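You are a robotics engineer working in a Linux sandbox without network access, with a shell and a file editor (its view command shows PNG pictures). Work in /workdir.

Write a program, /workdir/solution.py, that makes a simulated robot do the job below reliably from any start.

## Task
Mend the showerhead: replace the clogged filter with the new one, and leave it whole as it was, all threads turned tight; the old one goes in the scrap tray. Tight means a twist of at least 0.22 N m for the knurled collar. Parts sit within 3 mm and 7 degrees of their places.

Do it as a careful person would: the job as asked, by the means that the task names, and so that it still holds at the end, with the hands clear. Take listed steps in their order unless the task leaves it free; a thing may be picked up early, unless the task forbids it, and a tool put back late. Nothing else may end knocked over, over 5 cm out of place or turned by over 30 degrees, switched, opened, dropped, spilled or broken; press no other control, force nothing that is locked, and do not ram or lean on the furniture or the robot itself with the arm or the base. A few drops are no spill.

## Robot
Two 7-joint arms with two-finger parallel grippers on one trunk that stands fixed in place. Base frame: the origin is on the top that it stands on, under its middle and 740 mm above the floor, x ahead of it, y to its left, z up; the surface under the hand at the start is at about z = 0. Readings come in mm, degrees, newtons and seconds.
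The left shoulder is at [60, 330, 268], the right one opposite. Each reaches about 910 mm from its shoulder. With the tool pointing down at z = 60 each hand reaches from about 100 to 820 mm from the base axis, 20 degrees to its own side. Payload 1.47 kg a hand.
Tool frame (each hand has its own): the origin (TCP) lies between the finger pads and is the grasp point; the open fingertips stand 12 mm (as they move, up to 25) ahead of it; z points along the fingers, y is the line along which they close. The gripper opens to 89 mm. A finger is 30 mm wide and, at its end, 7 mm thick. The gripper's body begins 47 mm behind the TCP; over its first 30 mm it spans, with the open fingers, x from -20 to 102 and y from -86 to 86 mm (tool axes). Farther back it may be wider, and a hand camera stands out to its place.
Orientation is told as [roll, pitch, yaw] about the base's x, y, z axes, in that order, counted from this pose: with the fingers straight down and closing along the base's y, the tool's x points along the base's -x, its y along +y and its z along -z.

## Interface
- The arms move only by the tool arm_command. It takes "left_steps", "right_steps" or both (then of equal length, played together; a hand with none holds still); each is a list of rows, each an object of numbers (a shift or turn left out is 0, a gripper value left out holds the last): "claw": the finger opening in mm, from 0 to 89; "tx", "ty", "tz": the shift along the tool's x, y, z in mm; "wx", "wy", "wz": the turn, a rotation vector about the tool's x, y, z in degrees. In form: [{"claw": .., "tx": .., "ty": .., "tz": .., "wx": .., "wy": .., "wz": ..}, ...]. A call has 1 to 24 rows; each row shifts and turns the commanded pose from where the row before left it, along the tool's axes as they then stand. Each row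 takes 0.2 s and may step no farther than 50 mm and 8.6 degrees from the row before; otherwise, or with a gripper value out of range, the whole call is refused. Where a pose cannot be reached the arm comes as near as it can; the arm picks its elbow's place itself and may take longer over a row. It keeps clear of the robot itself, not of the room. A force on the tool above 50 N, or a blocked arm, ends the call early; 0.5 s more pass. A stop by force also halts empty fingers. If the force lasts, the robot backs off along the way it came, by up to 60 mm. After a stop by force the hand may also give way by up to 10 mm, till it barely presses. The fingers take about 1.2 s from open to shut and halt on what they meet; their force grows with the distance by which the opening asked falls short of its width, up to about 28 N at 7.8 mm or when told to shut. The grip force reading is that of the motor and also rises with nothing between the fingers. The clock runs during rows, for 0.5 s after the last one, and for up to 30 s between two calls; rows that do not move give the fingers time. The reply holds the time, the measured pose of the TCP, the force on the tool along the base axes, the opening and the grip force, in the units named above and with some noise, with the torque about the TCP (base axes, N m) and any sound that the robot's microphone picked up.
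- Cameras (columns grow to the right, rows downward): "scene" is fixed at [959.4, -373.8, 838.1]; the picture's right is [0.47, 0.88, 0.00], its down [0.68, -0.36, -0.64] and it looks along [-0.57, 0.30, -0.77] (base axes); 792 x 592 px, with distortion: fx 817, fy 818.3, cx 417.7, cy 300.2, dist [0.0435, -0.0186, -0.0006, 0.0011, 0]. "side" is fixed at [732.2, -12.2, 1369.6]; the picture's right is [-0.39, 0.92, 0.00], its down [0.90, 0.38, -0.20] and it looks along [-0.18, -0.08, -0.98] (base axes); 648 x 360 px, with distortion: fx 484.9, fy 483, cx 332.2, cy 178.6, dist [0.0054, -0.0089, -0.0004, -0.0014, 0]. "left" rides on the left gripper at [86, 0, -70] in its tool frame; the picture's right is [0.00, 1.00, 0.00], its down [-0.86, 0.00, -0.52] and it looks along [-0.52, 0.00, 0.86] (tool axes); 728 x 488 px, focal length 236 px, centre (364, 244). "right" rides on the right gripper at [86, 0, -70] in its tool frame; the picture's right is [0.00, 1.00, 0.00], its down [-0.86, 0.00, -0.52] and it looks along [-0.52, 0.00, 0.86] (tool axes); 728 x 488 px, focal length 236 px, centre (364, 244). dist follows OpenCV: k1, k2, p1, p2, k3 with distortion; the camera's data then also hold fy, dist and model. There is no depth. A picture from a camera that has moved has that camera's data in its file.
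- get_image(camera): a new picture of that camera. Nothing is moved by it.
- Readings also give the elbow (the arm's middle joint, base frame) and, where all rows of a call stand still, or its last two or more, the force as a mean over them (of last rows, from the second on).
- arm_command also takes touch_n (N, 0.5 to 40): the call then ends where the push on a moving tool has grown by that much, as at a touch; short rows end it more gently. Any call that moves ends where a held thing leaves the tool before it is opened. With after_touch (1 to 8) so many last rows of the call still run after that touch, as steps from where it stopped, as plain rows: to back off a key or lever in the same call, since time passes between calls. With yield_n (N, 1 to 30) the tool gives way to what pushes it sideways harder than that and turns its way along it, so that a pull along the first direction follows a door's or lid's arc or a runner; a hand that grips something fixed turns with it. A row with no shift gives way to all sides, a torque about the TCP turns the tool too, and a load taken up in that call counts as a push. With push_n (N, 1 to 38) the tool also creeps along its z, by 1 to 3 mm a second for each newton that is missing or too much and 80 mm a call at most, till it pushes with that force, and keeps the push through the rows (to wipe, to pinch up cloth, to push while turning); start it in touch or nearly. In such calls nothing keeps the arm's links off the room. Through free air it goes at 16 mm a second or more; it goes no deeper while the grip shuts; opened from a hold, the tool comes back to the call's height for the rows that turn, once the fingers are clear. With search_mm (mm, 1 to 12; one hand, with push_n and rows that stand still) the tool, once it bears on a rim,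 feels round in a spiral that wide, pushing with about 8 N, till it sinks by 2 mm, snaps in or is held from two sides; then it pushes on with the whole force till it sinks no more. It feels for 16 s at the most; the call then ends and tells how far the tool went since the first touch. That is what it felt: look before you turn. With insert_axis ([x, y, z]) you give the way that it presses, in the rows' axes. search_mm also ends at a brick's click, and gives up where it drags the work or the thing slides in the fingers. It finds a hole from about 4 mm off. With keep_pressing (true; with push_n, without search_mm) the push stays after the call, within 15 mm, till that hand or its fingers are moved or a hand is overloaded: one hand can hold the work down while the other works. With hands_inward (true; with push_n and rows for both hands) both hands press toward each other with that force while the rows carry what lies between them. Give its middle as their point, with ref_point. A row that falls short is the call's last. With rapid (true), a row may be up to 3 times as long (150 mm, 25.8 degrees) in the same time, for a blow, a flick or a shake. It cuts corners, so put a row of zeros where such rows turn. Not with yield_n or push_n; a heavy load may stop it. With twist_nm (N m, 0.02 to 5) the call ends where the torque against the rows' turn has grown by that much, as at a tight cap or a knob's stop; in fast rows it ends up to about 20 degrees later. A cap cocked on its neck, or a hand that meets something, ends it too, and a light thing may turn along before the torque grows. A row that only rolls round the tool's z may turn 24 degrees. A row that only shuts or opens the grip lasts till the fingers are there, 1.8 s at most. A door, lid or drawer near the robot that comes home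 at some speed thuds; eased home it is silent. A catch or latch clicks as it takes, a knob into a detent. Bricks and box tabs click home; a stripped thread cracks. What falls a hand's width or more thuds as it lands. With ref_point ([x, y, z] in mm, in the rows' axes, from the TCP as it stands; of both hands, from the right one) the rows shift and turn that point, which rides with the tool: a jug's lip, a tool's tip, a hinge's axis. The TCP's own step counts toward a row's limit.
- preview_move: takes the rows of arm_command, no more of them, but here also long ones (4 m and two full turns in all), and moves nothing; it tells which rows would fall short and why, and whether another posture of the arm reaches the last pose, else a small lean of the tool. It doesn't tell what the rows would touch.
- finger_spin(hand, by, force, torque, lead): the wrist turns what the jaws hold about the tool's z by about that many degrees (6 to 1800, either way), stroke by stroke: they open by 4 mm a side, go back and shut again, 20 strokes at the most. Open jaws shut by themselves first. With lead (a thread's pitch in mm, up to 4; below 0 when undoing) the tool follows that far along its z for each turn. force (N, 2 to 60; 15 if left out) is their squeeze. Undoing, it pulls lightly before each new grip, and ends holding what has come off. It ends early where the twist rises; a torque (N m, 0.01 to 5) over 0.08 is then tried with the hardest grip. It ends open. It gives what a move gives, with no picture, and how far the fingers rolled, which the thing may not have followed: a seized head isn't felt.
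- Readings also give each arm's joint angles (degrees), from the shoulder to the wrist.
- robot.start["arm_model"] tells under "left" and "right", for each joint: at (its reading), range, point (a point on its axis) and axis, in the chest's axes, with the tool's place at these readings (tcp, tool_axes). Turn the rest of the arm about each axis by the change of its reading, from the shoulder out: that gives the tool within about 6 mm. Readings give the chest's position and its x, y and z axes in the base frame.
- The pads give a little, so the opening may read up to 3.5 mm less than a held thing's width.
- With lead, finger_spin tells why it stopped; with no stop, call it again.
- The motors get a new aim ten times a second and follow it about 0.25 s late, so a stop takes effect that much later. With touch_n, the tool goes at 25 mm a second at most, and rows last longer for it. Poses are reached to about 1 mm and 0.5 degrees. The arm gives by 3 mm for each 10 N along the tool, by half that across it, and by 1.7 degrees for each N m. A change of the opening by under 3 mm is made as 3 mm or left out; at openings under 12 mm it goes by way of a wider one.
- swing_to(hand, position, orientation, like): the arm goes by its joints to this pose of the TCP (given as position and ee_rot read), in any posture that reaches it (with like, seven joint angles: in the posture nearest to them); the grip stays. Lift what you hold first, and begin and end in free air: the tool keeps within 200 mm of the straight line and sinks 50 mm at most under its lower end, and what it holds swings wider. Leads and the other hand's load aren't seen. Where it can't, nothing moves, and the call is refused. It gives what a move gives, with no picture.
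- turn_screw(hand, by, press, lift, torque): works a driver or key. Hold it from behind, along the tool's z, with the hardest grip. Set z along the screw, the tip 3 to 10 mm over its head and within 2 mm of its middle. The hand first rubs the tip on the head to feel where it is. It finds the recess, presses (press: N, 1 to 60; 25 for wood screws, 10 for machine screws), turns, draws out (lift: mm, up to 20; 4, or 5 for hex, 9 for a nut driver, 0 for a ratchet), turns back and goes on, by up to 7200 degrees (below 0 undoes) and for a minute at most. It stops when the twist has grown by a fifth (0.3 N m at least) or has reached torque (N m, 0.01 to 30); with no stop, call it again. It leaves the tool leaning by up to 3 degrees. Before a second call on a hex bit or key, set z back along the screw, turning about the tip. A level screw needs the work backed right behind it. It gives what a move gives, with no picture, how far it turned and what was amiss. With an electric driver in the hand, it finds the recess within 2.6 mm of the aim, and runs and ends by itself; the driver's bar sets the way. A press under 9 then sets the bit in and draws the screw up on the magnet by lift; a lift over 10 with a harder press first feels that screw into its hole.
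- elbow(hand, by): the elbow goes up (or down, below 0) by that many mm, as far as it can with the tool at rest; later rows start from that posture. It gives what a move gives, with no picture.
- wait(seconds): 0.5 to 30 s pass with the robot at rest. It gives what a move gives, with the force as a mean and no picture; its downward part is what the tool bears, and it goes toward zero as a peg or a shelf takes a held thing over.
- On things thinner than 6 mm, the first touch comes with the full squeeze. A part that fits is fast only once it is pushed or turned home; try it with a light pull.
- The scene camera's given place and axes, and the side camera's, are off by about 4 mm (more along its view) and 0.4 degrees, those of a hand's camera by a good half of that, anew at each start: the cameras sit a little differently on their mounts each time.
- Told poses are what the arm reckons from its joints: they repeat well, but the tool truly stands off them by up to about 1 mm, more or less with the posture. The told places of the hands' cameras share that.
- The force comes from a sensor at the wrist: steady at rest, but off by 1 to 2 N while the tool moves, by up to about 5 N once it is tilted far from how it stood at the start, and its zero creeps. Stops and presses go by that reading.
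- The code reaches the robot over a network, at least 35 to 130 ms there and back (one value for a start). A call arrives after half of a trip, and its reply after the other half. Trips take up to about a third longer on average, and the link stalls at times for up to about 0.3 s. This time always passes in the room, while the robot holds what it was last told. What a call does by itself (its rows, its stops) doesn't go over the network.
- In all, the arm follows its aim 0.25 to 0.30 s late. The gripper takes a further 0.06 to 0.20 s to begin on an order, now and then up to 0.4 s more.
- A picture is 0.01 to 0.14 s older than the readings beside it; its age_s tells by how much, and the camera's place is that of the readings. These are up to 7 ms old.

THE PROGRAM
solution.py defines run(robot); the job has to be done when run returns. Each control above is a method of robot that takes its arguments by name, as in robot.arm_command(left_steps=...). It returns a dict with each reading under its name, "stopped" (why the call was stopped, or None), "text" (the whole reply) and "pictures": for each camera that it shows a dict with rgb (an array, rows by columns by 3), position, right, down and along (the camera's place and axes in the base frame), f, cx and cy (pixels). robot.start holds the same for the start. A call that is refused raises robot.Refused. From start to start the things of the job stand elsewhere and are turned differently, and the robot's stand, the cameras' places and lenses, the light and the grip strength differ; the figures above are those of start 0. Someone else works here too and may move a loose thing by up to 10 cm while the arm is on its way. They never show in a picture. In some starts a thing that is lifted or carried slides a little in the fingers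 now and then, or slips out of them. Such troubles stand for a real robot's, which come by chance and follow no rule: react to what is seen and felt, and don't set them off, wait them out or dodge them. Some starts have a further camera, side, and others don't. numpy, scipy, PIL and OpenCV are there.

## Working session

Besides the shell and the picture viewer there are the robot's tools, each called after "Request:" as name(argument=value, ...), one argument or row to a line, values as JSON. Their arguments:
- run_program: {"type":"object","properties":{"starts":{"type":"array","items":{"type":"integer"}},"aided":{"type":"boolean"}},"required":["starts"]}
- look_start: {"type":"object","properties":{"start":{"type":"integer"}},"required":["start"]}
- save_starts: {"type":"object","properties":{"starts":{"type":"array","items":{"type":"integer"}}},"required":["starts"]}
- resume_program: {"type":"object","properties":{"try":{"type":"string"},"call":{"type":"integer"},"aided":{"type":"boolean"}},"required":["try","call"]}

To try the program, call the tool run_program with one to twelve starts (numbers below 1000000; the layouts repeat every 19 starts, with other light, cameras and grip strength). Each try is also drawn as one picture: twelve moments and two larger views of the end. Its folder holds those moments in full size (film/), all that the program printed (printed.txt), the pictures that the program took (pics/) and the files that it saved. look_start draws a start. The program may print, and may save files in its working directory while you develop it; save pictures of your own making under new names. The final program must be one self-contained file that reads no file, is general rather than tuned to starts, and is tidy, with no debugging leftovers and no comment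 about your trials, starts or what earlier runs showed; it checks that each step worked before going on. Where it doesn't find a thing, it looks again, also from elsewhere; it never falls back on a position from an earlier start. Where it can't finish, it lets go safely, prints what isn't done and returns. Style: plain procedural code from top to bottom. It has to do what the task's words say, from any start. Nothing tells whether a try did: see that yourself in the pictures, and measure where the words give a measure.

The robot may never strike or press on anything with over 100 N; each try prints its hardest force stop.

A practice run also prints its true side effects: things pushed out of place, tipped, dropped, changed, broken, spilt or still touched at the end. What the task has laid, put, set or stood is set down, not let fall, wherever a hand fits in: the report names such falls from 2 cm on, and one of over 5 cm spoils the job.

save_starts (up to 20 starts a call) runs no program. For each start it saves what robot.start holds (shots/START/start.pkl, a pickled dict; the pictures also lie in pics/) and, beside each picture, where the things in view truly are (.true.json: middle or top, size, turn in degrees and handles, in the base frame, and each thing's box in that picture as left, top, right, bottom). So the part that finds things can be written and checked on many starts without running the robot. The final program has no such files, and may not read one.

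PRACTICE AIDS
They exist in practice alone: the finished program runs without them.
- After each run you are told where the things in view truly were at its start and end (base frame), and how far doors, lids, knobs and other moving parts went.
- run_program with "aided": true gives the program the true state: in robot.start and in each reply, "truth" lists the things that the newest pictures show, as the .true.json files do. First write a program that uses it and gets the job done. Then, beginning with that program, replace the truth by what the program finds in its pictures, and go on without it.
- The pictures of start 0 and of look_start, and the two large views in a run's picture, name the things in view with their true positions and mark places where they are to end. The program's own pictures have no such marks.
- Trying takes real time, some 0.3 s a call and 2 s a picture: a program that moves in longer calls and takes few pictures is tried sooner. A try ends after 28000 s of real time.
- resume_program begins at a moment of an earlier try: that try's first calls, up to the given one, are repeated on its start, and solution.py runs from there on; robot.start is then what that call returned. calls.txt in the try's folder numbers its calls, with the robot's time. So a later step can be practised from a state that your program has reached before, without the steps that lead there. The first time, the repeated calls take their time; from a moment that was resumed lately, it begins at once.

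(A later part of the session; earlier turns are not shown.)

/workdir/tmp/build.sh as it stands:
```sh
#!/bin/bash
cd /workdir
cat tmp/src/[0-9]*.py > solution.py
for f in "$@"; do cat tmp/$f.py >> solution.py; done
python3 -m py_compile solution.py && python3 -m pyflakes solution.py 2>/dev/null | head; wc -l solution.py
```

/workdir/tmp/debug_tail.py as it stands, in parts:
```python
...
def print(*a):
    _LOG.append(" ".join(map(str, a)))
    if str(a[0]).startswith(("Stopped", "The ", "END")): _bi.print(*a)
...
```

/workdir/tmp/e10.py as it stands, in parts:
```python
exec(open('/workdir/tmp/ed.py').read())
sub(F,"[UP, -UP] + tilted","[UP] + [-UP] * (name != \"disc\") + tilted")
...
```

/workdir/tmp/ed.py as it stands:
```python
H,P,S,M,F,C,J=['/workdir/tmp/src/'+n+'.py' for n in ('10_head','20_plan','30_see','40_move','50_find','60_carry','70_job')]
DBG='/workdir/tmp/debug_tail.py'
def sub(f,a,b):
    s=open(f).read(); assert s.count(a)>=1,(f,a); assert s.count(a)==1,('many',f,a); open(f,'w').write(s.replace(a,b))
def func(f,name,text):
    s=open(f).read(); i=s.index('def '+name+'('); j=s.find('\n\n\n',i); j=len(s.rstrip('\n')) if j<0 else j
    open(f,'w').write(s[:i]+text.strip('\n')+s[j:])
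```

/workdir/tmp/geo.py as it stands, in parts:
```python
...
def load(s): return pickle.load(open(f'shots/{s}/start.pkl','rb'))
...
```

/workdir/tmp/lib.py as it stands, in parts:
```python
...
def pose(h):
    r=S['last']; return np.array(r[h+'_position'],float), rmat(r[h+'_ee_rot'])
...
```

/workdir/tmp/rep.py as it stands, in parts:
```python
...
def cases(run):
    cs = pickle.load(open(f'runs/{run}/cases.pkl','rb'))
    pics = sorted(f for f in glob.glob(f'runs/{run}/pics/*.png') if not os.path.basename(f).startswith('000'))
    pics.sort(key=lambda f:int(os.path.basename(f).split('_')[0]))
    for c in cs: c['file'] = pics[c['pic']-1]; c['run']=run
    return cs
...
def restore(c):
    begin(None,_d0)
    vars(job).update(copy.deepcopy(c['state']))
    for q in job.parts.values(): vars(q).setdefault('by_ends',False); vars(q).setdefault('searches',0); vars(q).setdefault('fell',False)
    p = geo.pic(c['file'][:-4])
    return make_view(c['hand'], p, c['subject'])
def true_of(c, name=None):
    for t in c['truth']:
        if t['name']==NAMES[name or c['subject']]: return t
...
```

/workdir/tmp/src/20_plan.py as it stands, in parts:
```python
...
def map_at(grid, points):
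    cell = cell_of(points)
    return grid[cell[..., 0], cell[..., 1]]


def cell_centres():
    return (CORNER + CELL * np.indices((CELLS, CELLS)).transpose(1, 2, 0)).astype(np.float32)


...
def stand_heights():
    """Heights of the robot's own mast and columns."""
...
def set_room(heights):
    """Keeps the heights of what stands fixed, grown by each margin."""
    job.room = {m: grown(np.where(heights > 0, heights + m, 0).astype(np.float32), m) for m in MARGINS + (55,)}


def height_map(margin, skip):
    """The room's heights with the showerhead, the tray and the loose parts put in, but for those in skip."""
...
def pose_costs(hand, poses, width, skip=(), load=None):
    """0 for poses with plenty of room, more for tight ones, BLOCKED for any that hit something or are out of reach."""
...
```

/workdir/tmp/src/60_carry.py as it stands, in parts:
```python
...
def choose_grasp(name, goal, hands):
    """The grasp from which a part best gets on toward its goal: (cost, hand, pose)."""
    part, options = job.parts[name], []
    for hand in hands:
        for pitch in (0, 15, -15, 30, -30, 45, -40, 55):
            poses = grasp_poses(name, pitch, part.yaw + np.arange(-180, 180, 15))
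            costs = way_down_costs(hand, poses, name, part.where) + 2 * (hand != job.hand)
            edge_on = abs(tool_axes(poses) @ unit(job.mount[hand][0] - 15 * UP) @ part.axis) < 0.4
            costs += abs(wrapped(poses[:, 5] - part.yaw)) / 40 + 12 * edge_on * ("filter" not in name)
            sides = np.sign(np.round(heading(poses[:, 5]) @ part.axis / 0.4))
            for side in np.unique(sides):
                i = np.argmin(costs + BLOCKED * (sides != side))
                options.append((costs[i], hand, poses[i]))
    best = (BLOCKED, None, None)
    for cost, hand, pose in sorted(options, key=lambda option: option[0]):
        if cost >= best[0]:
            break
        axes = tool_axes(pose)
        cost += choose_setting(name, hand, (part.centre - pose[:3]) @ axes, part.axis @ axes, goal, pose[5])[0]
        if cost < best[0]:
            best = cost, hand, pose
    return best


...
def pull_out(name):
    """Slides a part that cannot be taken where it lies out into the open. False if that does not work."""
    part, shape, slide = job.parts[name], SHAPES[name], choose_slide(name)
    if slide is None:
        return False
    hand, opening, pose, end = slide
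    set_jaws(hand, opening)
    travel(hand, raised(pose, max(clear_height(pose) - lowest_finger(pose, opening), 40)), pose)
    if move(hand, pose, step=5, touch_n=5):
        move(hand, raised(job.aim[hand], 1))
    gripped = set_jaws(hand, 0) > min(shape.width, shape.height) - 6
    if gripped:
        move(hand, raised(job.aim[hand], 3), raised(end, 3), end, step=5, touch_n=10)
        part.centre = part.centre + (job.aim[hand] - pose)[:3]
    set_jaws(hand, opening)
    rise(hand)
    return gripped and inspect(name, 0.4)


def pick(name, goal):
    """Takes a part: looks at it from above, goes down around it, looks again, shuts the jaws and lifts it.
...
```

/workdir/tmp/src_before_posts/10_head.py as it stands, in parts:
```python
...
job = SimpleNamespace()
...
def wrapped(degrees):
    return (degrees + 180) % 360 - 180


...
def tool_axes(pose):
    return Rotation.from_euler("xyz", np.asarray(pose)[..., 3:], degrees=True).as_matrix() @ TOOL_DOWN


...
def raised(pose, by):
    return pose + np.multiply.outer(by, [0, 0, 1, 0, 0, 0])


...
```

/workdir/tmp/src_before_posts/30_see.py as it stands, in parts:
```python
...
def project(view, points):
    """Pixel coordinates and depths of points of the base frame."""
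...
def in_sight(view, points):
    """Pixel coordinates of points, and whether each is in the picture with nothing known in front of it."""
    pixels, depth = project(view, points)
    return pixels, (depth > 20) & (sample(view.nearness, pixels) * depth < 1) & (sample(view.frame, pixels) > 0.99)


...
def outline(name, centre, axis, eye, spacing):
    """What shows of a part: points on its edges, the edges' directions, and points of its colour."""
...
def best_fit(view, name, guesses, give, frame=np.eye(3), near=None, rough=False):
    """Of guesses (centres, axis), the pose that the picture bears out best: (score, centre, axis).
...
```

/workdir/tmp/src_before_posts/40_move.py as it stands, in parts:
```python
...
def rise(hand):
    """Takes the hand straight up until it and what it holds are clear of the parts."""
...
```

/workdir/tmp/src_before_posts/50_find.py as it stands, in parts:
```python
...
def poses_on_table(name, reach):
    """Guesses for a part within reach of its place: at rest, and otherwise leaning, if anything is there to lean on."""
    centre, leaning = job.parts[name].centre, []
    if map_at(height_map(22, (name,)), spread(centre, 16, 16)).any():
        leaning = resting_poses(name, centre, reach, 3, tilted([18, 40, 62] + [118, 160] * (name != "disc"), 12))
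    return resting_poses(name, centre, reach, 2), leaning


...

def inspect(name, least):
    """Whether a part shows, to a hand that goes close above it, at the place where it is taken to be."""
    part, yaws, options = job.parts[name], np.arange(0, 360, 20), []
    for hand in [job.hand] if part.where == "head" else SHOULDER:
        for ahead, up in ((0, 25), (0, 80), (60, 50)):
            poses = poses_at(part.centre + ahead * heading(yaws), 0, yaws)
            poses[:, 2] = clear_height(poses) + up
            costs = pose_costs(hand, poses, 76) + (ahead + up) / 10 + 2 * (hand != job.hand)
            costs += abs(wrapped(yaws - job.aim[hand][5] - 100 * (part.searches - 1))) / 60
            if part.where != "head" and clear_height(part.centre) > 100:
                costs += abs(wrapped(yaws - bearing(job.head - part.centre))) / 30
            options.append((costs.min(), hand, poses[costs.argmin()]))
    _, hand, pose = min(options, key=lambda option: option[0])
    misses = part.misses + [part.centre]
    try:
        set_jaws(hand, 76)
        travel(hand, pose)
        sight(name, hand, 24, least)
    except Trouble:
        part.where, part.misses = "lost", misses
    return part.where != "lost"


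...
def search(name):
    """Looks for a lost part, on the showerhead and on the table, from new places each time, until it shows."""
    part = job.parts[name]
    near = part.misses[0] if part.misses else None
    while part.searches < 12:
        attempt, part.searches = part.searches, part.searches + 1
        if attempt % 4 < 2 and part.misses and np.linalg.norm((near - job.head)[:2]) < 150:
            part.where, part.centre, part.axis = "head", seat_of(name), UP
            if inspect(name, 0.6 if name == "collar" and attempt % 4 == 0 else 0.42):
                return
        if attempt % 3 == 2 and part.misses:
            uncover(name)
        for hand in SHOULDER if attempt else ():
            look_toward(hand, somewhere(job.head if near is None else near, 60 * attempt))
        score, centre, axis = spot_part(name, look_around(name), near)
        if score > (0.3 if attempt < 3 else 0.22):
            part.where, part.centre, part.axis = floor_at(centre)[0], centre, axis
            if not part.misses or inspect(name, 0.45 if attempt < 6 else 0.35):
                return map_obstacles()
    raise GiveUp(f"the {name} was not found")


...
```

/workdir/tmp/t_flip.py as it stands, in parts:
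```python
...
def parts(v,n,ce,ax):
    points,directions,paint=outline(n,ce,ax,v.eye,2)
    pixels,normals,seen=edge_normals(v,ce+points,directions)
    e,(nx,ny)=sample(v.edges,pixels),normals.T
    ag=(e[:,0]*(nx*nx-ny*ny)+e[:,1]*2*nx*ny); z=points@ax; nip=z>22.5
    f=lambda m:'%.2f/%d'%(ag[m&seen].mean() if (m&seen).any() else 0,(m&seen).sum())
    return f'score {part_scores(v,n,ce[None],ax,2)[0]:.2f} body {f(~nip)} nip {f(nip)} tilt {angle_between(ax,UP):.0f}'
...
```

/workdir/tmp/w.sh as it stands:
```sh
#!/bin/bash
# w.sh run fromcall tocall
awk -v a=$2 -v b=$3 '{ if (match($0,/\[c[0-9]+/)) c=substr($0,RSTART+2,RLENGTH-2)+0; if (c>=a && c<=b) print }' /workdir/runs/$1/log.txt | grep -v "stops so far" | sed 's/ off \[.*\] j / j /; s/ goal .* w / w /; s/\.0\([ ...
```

```bash
cd /workdir && tmp/w.sh 052_start201 0 200 230 | head -110
```

```text
== [c9 p8 t979] discard [] cpu 3
make_way right [460,-230,420,0,-0,136] j [24,-10,-8,96,-1,94,59] elb [64.2,-336.8,565.9]
travel [c16 p8 t990] left [225,0,153,0,0,220] j [17,-19,46,144,18,51,89] elb 71
sight [c18 p9 t992] old filter left [0.03,0.64] head [225.1,-8.4,95.6] [0.38,0.59,-0.72] TRUE [74,-40,17] tilt 91 yaw -97.0
travel [c22 p9 t1004] left [225,-8,169,0,0,237] j [31,-16,32,141,10,53,113] elb 44
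sight [c24 p10 t1005] old filter left [0.14,0.64] head [232,11.6,109.3] [-0.21,-0.2,-0.96] TRUE [74,-40,17] tilt 91 yaw -97.0
Trouble: the old filter lies otherwise than was thought.
travel [c27 p10 t1015] left [232,12,183,0,0,224] j [33,-20,27,142,11,56,97] elb 47
sight [c29 p11 t1016] old filter left [0.1,0.69] head [236.2,11.5,112.7] [-0.27,-0.26,-0.93] TRUE [74,-40,17] tilt 91 yaw -97.0
move [c31 p11 t1025] False [236.4,11.6,146.1,-0.1,-0.1,-135.9] w 54.0 
LOSE [c33 p11 t1028] old filter was not between the jaws [] [236.2,11.5,112.7] TRUE [74,-40,17] tilt 91 yaw -97.0
Trouble: the old filter was not between the jaws.
travel [c38 p11 t1038] left [225,0,153,0,0,0] j [64,-13,-1,144,-0,49,-116] elb 1
LOSE [c40 p12 t1039] old filter is not where it was expected [0.1,0.39] [224.9,0.2,74] TRUE [74,-40,17] tilt 91 yaw -97.0
travel [c43 p12 t1054] left [260,30,340,0,0,-132] j [26,-26,24,121,10,83,94] elb 61
travel [c45 p12 t1056] right [410,-180,420,0,0,166] j [32,-16,-7,102,-2,94,39] elb 12
spot [c49 p16 t1056] old filter 0.35 ([65,-41,17.5],[-0.92,0.38,0])
ROUTE not clear? [c51 p16 t1065] left None low 323 blocked 0 max 5.0 [[260,30,340,0,-0,-132],[179,-103,370,0,-0,-197],[65,-41,100,0,0,-240]]
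travel [c52 p16 t1070] left [65,-41,100,0,0,120] j [50,-8,40,148,9,39,22] elb 27
sight [c54 p17 t1071] old filter left [0.53,0.52] table [67.4,-39.8,17.5] [-1,0.09,0.01] TRUE [74,-40,17] tilt 91 yaw -97.0
spot PULL [c58 p21 t1071] old filter [67.4,-39.8,17.5] [-1,0.09,0.01]
ROUTE not clear? [c60 p21 t1082] left None low 82 blocked 0 max 5.0 [[65,-41,100,0,-0,-240],[70,-46,130,0,-8,-237],[76,-52,130,0,-16,-234],[76,-52,96,0,-16,-234]]
travel [c61 p21 t1084] left [76,-52,96,0,-16,126] j [47,7,37,132,5,56,27] elb 20
move [c62 p21 t1088] False [76.2,-52.1,32.7,-0.3,-16.4,-234.2] w 72.4 
move [c64 p21 t1093] False [34.1,-94.6,32.5,-0.4,-16.4,-234.2] w 61.6 
preview: right hand would fall short: row 10,11,12,13,14,15,16,17,18,19,20,21,22,23,24 (row 10: the arm would meet the other arm; short by 9.0 mm and 1.0 degrees; no clear posture reaches the last pose from here; it does with the 
make_way left [410,180,341,-0,0,-136] j [13,-19,8,117,3,82,65] elb [11.9,332.9,561.8]
ROUTE not clear? [c71 p21 t1105] right None low 403 blocked 0 max 6.0 [[410,-180,420,-0,0,166],[218,-131,420,-0,0,213],[25,-82,100,0,0,260]]
travel [c73 p21 t1111] right [25,-82,100,0,0,260] j [84,-34,17,169,13,44,8] elb 44
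LOSE [c75 p22 t1112] old filter is not where it was expected [0.37,0.53] [25,-82.3,17.5] TRUE [29,-86,17] tilt 91 yaw -98.0
spot PULLED [c75 p22 t1112] False [25,-82.3,17.5] [-1,0.09,0.01] TRUE [29,-86,17] tilt 91 yaw -98.0
LOSE [c75 p22 t1112] old filter cannot be taken where it seems to be [] [25,-82.3,17.5] TRUE [29,-86,17] tilt 91 yaw -98.0
Trouble: the old filter cannot be taken where it seems to be.
travel [c77 p22 t1121] left [310,80,420,0,0,-120] j [15,-24,22,106,8,96,96] elb 53
travel [c79 p22 t1126] right [360,-130,340,0,0,-164] j [48,-24,-11,121,-4,82,22] elb 27
spot [c83 p26 t1126] old filter 0.25 ([251,35,27.5],[-0.92,0.38,0])
travel [c85 p26 t1136] left [310,80,420,0,0,-155] j [22,-23,17,106,6,95,64] elb 41
travel [c87 p26 t1138] right [360,-130,340,0,0,-179] j [45,-23,-8,121,-3,82,36] elb 21
spot [c91 p30 t1138] old filter 0.4 ([278,685,17.5],[0.92,-0.38,0])
travel [c96 p30 t1157] left [278,685,100,0,0,140] j [39,-13,-97,138,-19,42,-84] elb 65
LOSE [c98 p31 t1158] old filter is not where it was expected [0.27,0.29] [278,685,17.5] TRUE [29,-86,17] tilt 91 yaw -98.0
travel [c101 p31 t1170] left [225,0,153,0,0,180] j [19,-19,44,144,17,51,50] elb 68
LOSE [c103 p32 t1171] old filter is not where it was expected [0.02,0.44] [224.9,0.2,74] TRUE [29,-86,17] tilt 91 yaw -98.0
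travel [c105 p32 t1181] left [360,130,340,0,0,-126] j [0,-26,26,121,11,83,77] elb 69
travel [c107 p32 t1184] right [360,-130,340,0,0,-155] j [50,-24,-13,121,-5,82,13] elb 32
spot [c111 p36 t1184] old filter 0.27 ([278,685,17.5],[0.92,-0.38,0])
travel [c114 p36 t1197] left [278,685,100,0,0,280] j [-28,2,-30,138,2,40,40] elb 6
LOSE [c116 p37 t1198] old filter is not where it was expected [0.16,0.38] [278,685,17.5] TRUE [29,-86,17] tilt 91 yaw -98.0
travel [c120 p37 t1213] left [225,0,153,0,0,60] j [59,-13,4,144,1,49,-57] elb 5
LOSE [c122 p38 t1214] old filter is not where it was expected [0.18,0.34] [224.9,0.2,74] TRUE [29,-86,17] tilt 91 yaw -98.0
make_way right [510,-230,340,-0,-0,141] j [34,-4,-21,102,-1,81,52] elb [96.1,-328.1,563.9]
travel [c128 p38 t1231] left [310,80,420,0,0,-118] j [25,-22,15,106,6,95,101] elb 34
travel [c130 p38 t1234] right [460,-80,340,0,0,98] j [41,-2,-8,100,-0,81,114] elb 1
spot [c134 p42 t1234] old filter 0.26 ([250,32,27.5],[-0.92,0.38,0])
preview: right hand would fall short: row 15,16,17,18,19,20,21,22,23,24 (row 15: the arm would meet the other arm; short by 13.0 mm and 4.0 degrees; another posture of the arm reaches the last pose)
make_way left [460,280,420,-0,0,-130] j [16,-12,-7,98,-2,94,58] elb [50.9,339,565.2]
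travel [c140 p42 t1251] right [250,32,153,0,0,240] j [63,-6,-1,137,-0,49,3] elb 1
LOSE [c142 p43 t1252] old filter is not where it was expected [0.37,0.46] [250,32,27.5] TRUE [29,-86,17] tilt 91 yaw -98.0
travel [c144 p43 t1262] left [460,280,420,0,0,-108] j [13,-12,-5,98,-1,94,80] elb 5
travel [c146 p43 t1265] right [360,-130,340,0,0,-146] j [50,-24,-13,121,-5,82,4] elb 32
spot [c150 p47 t1265] old filter 0.27 ([195,-30,27.5],[-1,0,0])
make_way right [460,-180,340,0,-0,143] j [37,-10,-15,109,-3,81,60] elb [66.9,-341.9,565]
travel [c157 p47 t1285] left [195,-30,153,0,0,60] j [63,-10,6,141,1,49,-51] elb 6
LOSE [c159 p48 t1286] old filter is not where it was expected [0.27,0.33] [195,-30,27.5] TRUE [29,-86,17] tilt 91 yaw -98.0
travel [c162 p48 t1299] left [260,30,340,0,0,-127] j [32,-25,19,121,8,82,102] elb 49
travel [c165 p48 t1304] right [360,-530,420,0,0,159] j [8,-24,-30,105,-12,96,0] elb 73
spot [c169 p52 t1304] old filter 0.23 ([308,677,17.5],[1,0,0])
travel [c174 p52 t1325] left [308,677,100,0,0,140] j [48,-17,-102,135,-24,44,-77] elb 82
LOSE [c176 p53 t1326] old filter is not where it was expected [0.25,0.29] [308,677,17.5] TRUE [29,-86,17] tilt 91 yaw -98.0
travel [c180 p53 t1339] left [225,0,153,0,0,220] j [22,-17,41,144,14,51,92] elb 58
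sight [c182 p54 t1340] old filter left [0.03,0.64] head [222.3,-4.7,95.9] [0.37,0.59,-0.72] TRUE [29,-86,17] tilt 91 yaw -98.0
travel [c185 p54 t1351] left [222,-5,169,0,0,238] j [19,-20,43,142,16,54,109] elb 70
sight [c187 p55 t1352] old filter left [0.15,0.71] head [233.4,9.2,109.6] [-0.13,-0.34,-0.93] TRUE [29,-86,17] tilt 91 yaw -98.0
Trouble: the old filter lies otherwise than was thought.
travel [c190 p55 t1364] left [233,8,186,0,15,249] j [13,-14,52,133,0,66,132] elb 58
sight [c192 p56 t1365] old filter left [0.18,0.74] head [230.5,13.2,117.9] [-0.12,-0.19,-0.98] TRUE [29,-86,17] tilt 91 yaw -98.0
move [c194 p56 t1374] False [229.8,12,154.1,0.1,14.8,-110.6] w 54.4 
LOSE [c196 p56 t1377] old filter was not between the jaws [] [230.5,13.2,117.9] TRUE [29,-86,17] tilt 91 yaw -98.0
Trouble: the old filter was not between the jaws.
travel [c200 p56 t1386] left [225,0,153,0,0,60] j [53,-14,11,144,3,49,-59] elb 13
```

View /workdir/runs/052_start201/film.png

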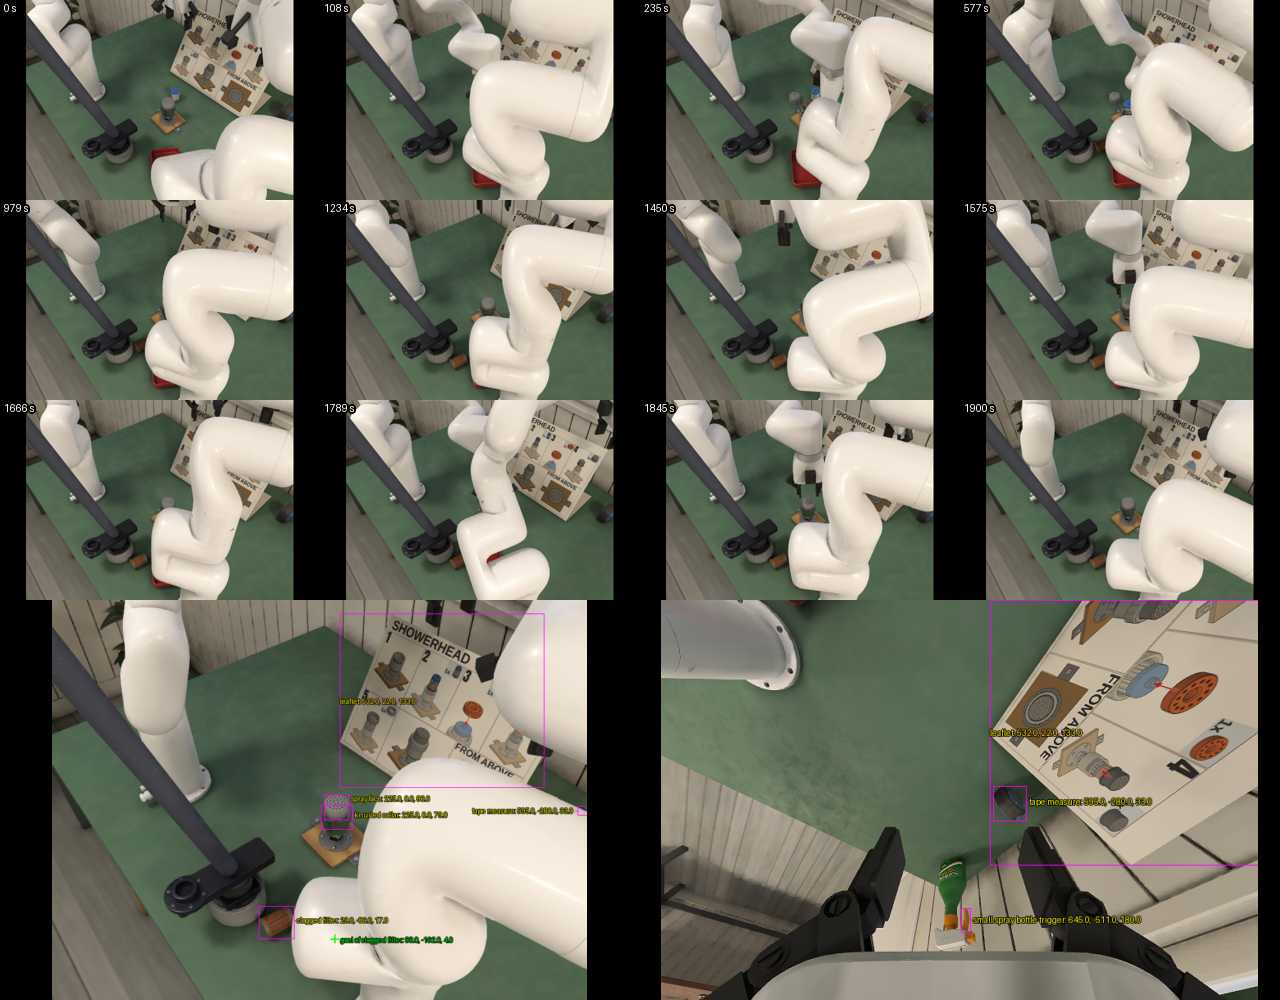

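```bash
cd /workdir && cat tmp/t_show.py tmp/rep.py
```

```text
exec(open('/workdir/tmp/rep.py').read())
def true_pose(t):
    # tilt/yaw only give the axis loosely; just use the middle
    return np.array(t['centre'],float)
ims=[]
for run,name in (a.split(':') for a in sys.argv[1:]):
    cs=cases(run); T=[true_of(c,name) for c in cs if true_of(c,name)][-1]; mid=true_pose(T)
    pics=sorted(glob.glob(f'runs/{run}/pics/*.png'),key=lambda f:int(os.path.basename(f).split('_')[0]))
    restore(cs[-1]); got=[]
    for f in pics[::-1]:
        p=geo.pic(f[:-4]); v=SimpleNamespace(eye=np.array(p['position']),axes=np.array([p['right'],p['down'],p['along']]),distortion=p.get('dist'),fx=p['f'],fy=p.get('fy',p['f']),cx=p['cx'],cy=p['cy'])
        (u,w),d=project(v,mid); h=int(75*v.fx/d)
        im=np.asarray(p['rgb'],np.uint8)[...,::-1]
        if d>20 and 10<u<im.shape[1]-10 and 10<w<im.shape[0]-10:
            im=cv2.copyMakeBorder(im,h,h,h,h,0)[int(w):int(w)+2*h,int(u):int(u)+2*h]
            im=cv2.resize(im,(260,260),interpolation=cv2.INTER_CUBIC); cv2.putText(im,os.path.basename(f)[:-4]+f' d{d:.0f}',(3,12),0,.42,(0,255,255),1)
            got.append((d*(1+0.0*len(got)),im))
        if len(got)>=26: break
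    got.sort(key=lambda g:g[0]); ims+=[g[1] for g in got[:5]]+[got[len(got)//2][1],got[-1][1]]
sheet(ims,7,'tmp/o.png')
exec(open('/workdir/tmp/dev.py').read())
import copy
NAMES = {"collar": "knurled collar", "face": "spray face", "disc": "diffuser disc", "old filter": "clogged filter", "new filter": "new filter"}
def cases(run):
    cs = pickle.load(open(f'runs/{run}/cases.pkl','rb'))
    pics = sorted(f for f in glob.glob(f'runs/{run}/pics/*.png') if not os.path.basename(f).startswith('000'))
    pics.sort(key=lambda f:int(os.path.basename(f).split('_')[0]))
    for c in cs: c['file'] = pics[c['pic']-1]; c['run']=run
    return cs
_d0 = geo.load(0)
def restore(c):
    begin(None,_d0)
    vars(job).update(copy.deepcopy(c['state']))
    for q in job.parts.values(): vars(q).setdefault('by_ends',False); vars(q).setdefault('searches',0); vars(q).setdefault('fell',False)
    p = geo.pic(c['file'][:-4])
    return make_view(c['hand'], p, c['subject'])
def true_of(c, name=None):
    for t in c['truth']:
        if t['name']==NAMES[name or c['subject']]: return t
def restore_full(c, s):
    d=geo.load(s); begin(None,d)
    views=[make_view(k,p) for k,p in d['pictures'].items()]
    map_table(views); vars(job).update(copy.deepcopy(c['state']))
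    for f in sorted(glob.glob(f"runs/{c['run']}/pics/*.png"), key=lambda f:int(os.path.basename(f).split('_')[0]))[4:12]:
        cam=f[:-4].split('_')[-1]
        p=geo.pic(f[:-4])
        if cam in SHOULDER:
            A=np.array([p['right'],p['down'],p['along']]).T@job.mount[cam][1]
            job.reading[cam+'_position']=list(np.array(p['position'])-A@job.mount[cam][0])
            map_table([make_view(cam,p)])
    vars(job).update(copy.deepcopy(c['state'])); map_obstacles()
```

```bash
cd /workdir && cat > tmp/t_s.py <<'EOF'
exec(open('/workdir/tmp/rep.py').read())
run,pic=sys.argv[1],int(sys.argv[2])
cs=pickle.load(open(f'runs/{run}/cases.pkl','rb')); c=[c for c in cs if c['pic']==pic][0]
pics=sorted(glob.glob(f'runs/{run}/pics/*.png'),key=lambda f:int(os.path.basename(f).split('_')[0]))
pics=[f for f in pics if not os.path.basename(f).startswith('000')]
c['file']=pics[pic-1]; print(c['file'],c['hand'],true_of(c))
v=restore(c); name=c['subject']; v.wary=True
job.cells=cell_centres(); set_room(stand_heights())
g,cr=poses_on_table(name,24)
im=np.asarray(geo.pic(c['file'][:-4])['rgb'],np.uint8)[...,::-1].copy(); out=[]
for label,gs,give,rough in(('rest',g,(3,3,.4,1,1,6),False),('restz',g,(3,3,3,1,1,6),False),('crooked',cr+g,(4,4,4,8,8,8),True)):
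    s,ce,ax=best_fit(v,name,gs,give,rough=rough); print(label,round(s,2),ce.round(1),ax.round(2))
    pts,_,paint=outline(name,ce,ax,v.eye,2); px,seen=in_sight(v,ce+pts); m=project(v,ce)[0].astype(int)
    K=5; cr_=cv2.resize(cv2.copyMakeBorder(im,60,60,60,60,0)[m[1]:m[1]+120,m[0]:m[0]+120],None,fx=K,fy=K,interpolation=cv2.INTER_CUBIC)
    for p,sn in zip(px,seen): cv2.circle(cr_,tuple(((p-m+60.5)*K).astype(int).tolist()),1,(0,255,0) if sn else (0,0,255),-1)
    out.append(cr_)
cv2.imwrite('tmp/o.png',np.hstack(out))
EOF
python3 tmp/t_s.py 052_start201 22
```

```text
runs/052_start201/pics/662_right.png right {'name': 'clogged filter', 'centre': [29.0, -86.0, 17.0], 'size': [36.0, 36.0, 60.0], 'yaw': -98.0, 'tilt': 91, 'foot_top_z': [-9.0, 44.0]}
rest 0.37 [ 24.8 -83.2  17.5] [-1. -0.  0.]
restz 0.35 [ 24.9 -82.5  18.4] [-1.   -0.01  0.  ]
crooked 0.53 [ 31.7 -61.3  29.6] [-0.05 -0.8   0.59]
```

View /workdir/tmp/o.png

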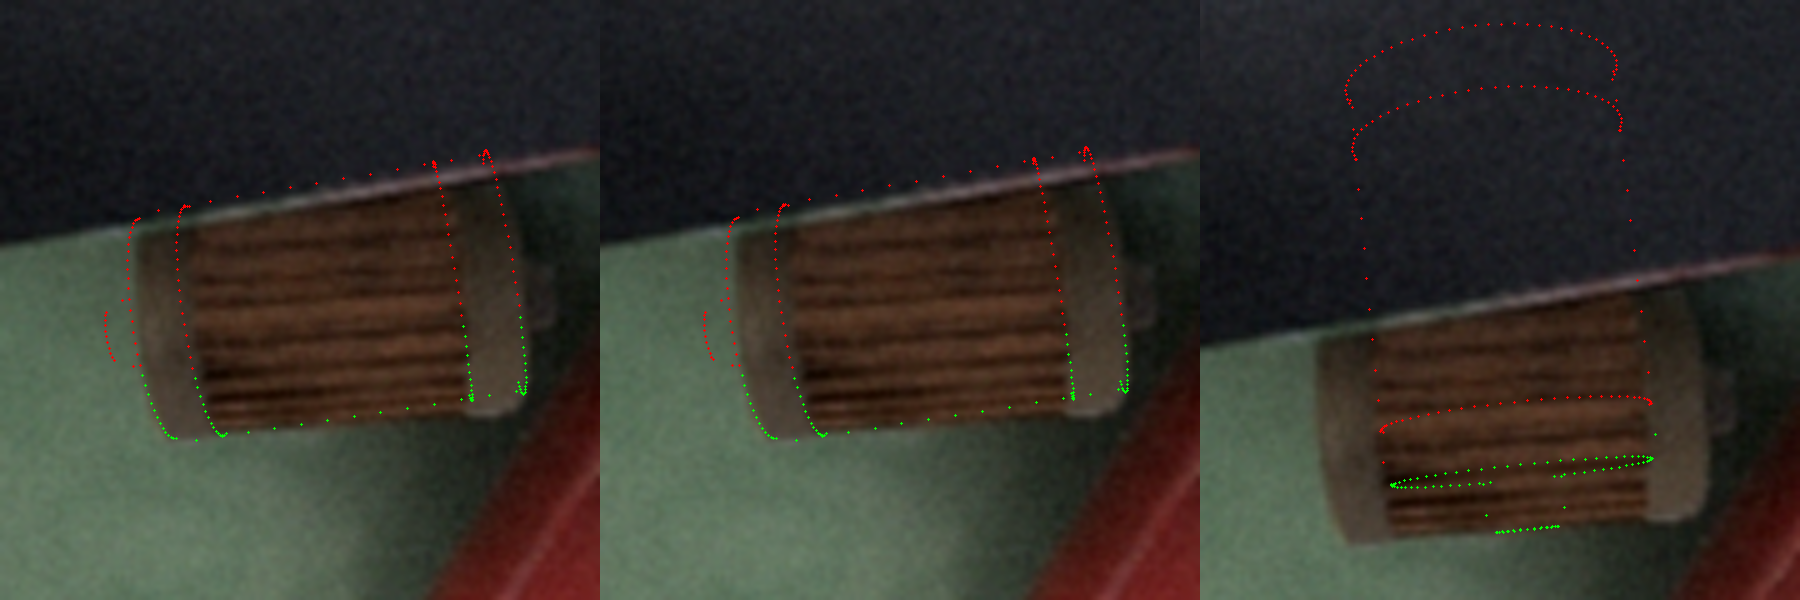

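```bash
cd /workdir && python3 - <<'EOF'
exec(open('/workdir/tmp/ed.py').read())
sub(F,'''def inspect(name, least):''','''def screened(name, hand, poses):
    """Whether anything stands between a part and the hand's camera, at each pose."""
    part = job.parts[name]
    eyes = poses[:, :3] + tool_axes(poses) @ job.mount[hand][0]
    rays = part.centre + (eyes - part.centre)[:, None] * np.linspace(0.2, 0.9, 12)[:, None]
    return (map_at(height_map(10, (name, part.where)), rays) > rays[..., 2]).any(1)


def inspect(name, least):''')
sub(F,'''            costs = pose_costs(hand, poses, 76) + (ahead + up) / 10 + 2 * (hand != job.hand)
            costs += abs(wrapped(yaws - job.aim[hand][5] - 100 * (part.searches - 1))) / 60
''','''            costs = pose_costs(hand, poses, 76) + (ahead + up) / 10 + 2 * (hand != job.hand)
            costs += abs(wrapped(yaws - job.aim[hand][5] - 100 * (part.searches - 1))) / 60
            costs += 12 * screened(name, hand, poses)
''')
sub(F,'''    near = part.misses[0] if part.misses else None
''','''    near = part.misses[0] if part.misses else None
    replaced = name == "old filter" and job.parts["new filter"].where == "head"
''')
sub(F,'''        if attempt % 4 < 2 and part.misses and np.linalg.norm((near - job.head)[:2]) < 150:''','''        if attempt % 4 < 2 and part.misses and not replaced and np.linalg.norm((near - job.head)[:2]) < 150:''')
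sub(C,'''            costs += abs(wrapped(poses[:, 5] - part.yaw)) / 40 + 12 * edge_on * ("filter" not in name)
''','''            costs += abs(wrapped(poses[:, 5] - part.yaw)) / 40 + 12 * edge_on * ("filter" not in name)
            costs += 8 * screened(name, hand, raised(poses, 65))
''')
sub(C,'''    rise(hand)
    return gripped and inspect(name, 0.4)
''','''    rise(hand)
    if gripped:
        inspect(name, 0.3)
    return gripped
''')
EOF
tmp/build.sh debug_tail resume_tail
```

```text
1899 solution.py
```

Request:
resume_program(
  try="044_start201",
  call=532,
  aided=true,
)

```text
start 201: the program ran to its end; ended at 1121 s after 98 calls; force stops 0; side effects: none; picture: runs/053_start201/film.png
truly, at the start (base frame, mm): new filter middle [319.0, 69.0, 30.0], turned -45.0 degrees; spray face middle [225.0, 0.0, 96.0], turned -90.0 degrees; knurled collar middle [225.0, 0.0, 79.0], turned -90.0 degrees; scrap tray top [88.0, -162.0, 4.0], turned -123.0 degrees; leaflet middle [532.0, 22.0, 133.0], turned -84.0 degrees; tape measure middle [595.0, -280.0, 33.0], turned -3.0 degrees
truly, at the end (base frame, mm): spray face middle [225.0, 0.0, 96.0], turned -90.0 degrees; knurled collar middle [225.0, 0.0, 79.0], turned 21.0 degrees; clogged filter middle [87.0, -172.0, 21.0], turned -34.0 degrees; scrap tray top [88.0, -167.0, 4.0], turned -122.0 degrees; leaflet middle [532.0, 22.0, 133.0], turned -84.0 degrees; tape measure middle [595.0, -280.0, 33.0], turned -3.0 degrees
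END [c98 p36 t1121] cpu 53
```

```bash
cd /workdir && tmp/w.sh 053_start201 0 200 200 | head -60
```

```text
== [c9 p8 t979] discard [] cpu 2
spot [c13 p12 t979] old filter 0.37 ([67,-41,17.5],[-1,0,0])
make_way right [460,-130,420,0,-0,151] j [27,-3,-1,89,0,95,55] elb [93,-313.8,562.9]
ROUTE not clear? [c18 p12 t994] left None low 324 blocked 0 max 5.0 [[360,130,341,0,0,-136],[360,130,341,0,0,-136],[269,55,341,0,0,-137],[67,-41,100,0,0,-240]]
travel [c19 p12 t999] left [67,-41,100,0,0,120] j [35,-11,55,147,14,40,18] elb 47
sight [c21 p13 t1000] old filter left [0.55,0.53] table [67.4,-39.8,17.5] [-0.99,0.1,0.01] TRUE [74,-40,17] tilt 91 yaw -97.0
spot PULL [c25 p17 t1000] old filter [67.4,-39.8,17.5] [-0.99,0.1,0.01]
travel [c28 p17 t1012] left [72,-49,93,0,-19,114] j [33,14,53,129,-5,61,24] elb 53
move [c29 p17 t1015] False [71,-48.8,28.1,-0.1,-19,-246.1] w 84.0 
move [c31 p17 t1019] False [99.5,-60.3,28.9,-0.1,-18.9,-246.1] w 62.0 
travel [c36 p17 t1026] left [95,-51,100,0,0,140] j [32,-7,53,145,9,40,38] elb 29
sight [c38 p18 t1028] old filter left [0.65] table [100.2,-47.3,17.5] [1,-0.09,-0.01] TRUE [99,-47,17] tilt 91 yaw -97.0
spot PULLED [c38 p18 t1028] True [100.2,-47.3,17.5] [1,-0.09,-0.01] TRUE [99,-47,17] tilt 91 yaw -97.0
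Trouble: the old filter lay too cramped to be taken.
travel [c41 p18 t1034] left [104,-48,100,0,-15,175] j [27,-2,50,141,22,47,56] elb 8
sight [c43 p19 t1035] old filter left [0.69] table [100.5,-47.6,17.4] [1,-0.06,-0.01] TRUE [99,-47,17] tilt 91 yaw -97.0
move [c45 p19 t1041] False [103.8,-48.4,32,-0.1,-14.8,-183.6] w 53.6 
sight [c47 p20 t1042] old filter left [0.81] table [99.4,-47.1,17.2] [1,-0.1,-0.01] TRUE [99,-47,17] tilt 91 yaw -97.0
LOSE [c51 p20 t1050] old filter slipped out of the fingers [] [98.9,-48,70.3] TRUE [99,-47,17] tilt 91 yaw -97.0
Trouble: the old filter slipped out of the fingers.
spot [c56 p24 t1050] old filter 0.36 ([95,-48,17.5],[1,0,0])
travel [c59 p24 t1062] left [95,-48,100,0,0,140] j [32,-8,53,146,10,39,37] elb 33
sight [c61 p25 t1063] old filter left [0.69] table [95.7,-49.3,17.4] [1,-0.07,-0.01] TRUE [94,-49,17] tilt 91 yaw -95.0
ROUTE not clear? [c63 p25 t1066] left None low 78 blocked 0 max 5.0 [[95,-48,100,0,0,-220],[97,-49,130,0,-7,-202],[100,-50,100,0,-15,-184]]
travel [c64 p25 t1070] left [100,-50,100,0,-15,-184] j [28,-2,49,142,22,46,57] elb 8
sight [c66 p26 t1071] old filter left [0.71] table [96.1,-48.7,17.4] [1,-0.06,-0.01] TRUE [94,-49,17] tilt 91 yaw -95.0
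move [c68 p26 t1077] True [99.8,-49.1,40.7,0,-15.2,-183.7] w 54.4 
Trouble: the fingers met something on the way to the old filter.
ROUTE not clear? [c71 p26 t1080] left None low 75 blocked 0 max 5.0 [[100,-49,100,0,-15,-183],[100,-49,100,0,-15,-183],[100,-49,100,0,-15,-183]]
travel [c72 p26 t1082] left [100,-49,100,0,-15,-183] j [28,-2,49,142,23,47,57] elb 9
sight [c74 p27 t1084] old filter left [0.76] table [95.9,-48.9,17.4] [1,-0.06,-0.01] TRUE [94,-49,17] tilt 91 yaw -95.0
move [c76 p27 t1090] False [99.6,-48.9,32.3,0,-15.2,-183.7] w 54.4 
sight [c78 p28 t1090] old filter left [0.81] table [95.4,-48.8,17.1] [1,-0.07,-0.02] TRUE [94,-49,17] tilt 91 yaw -95.0
ROUTE not clear? [c81 p28 t1094] left old filter low 75 blocked 0 max 5.0 [[100,-49,108,0,-15,-184],[95,-107,110,0,-18,-154],[89,-165,110,0,-20,-124]]
travel [c82 p28 t1098] left [89,-165,110,0,-20,-124] j [39,10,45,135,15,23,126] elb 37
grip  [c84 p29 t1099] old filter [0.68,0.7] in hand [-0.7,0.2,16.8] 75.8 change [-0.5,0.2,0.8] -> [85.4,-170.8,94.3] TRUE [85,-171,95] tilt 96 yaw -37.0
tray [c86 p31 t1099] [88,-162,57.5] was [86,-170,55] [[88,-167,4],None]
move [c88 p31 t1106] True [89.3,-164.9,37.9,0,-20,-123.5] w 35.2 [85.9,-170.3,22.3]
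sight [c91 p32 t1108] old filter left [0.42,0.75] tray [87.2,-171.9,20.8] [0.55,0.84,-0.04] TRUE [87,-172,21] tilt 91 yaw -34.0
== [c92 p32 t1114] <lambda> [] cpu 51
== [c92 p32 t1114] check_tray [] cpu 51
tray [c96 p36 t1114] [86,-166,60] was [86,-170,55] [[88,-167,4],None]
== [c96 p36 t1114] get_clear [] cpu 52
travel [c98 p36 t1121] left [360,130,340,0,0,-136] j [19,-24,12,121,5,82,73] elb 29
END [c98 p36 t1121] cpu 53
```

```bash
cd /workdir && tmp/build.sh debug_tail slip_tail
```

```text
1906 solution.py
```

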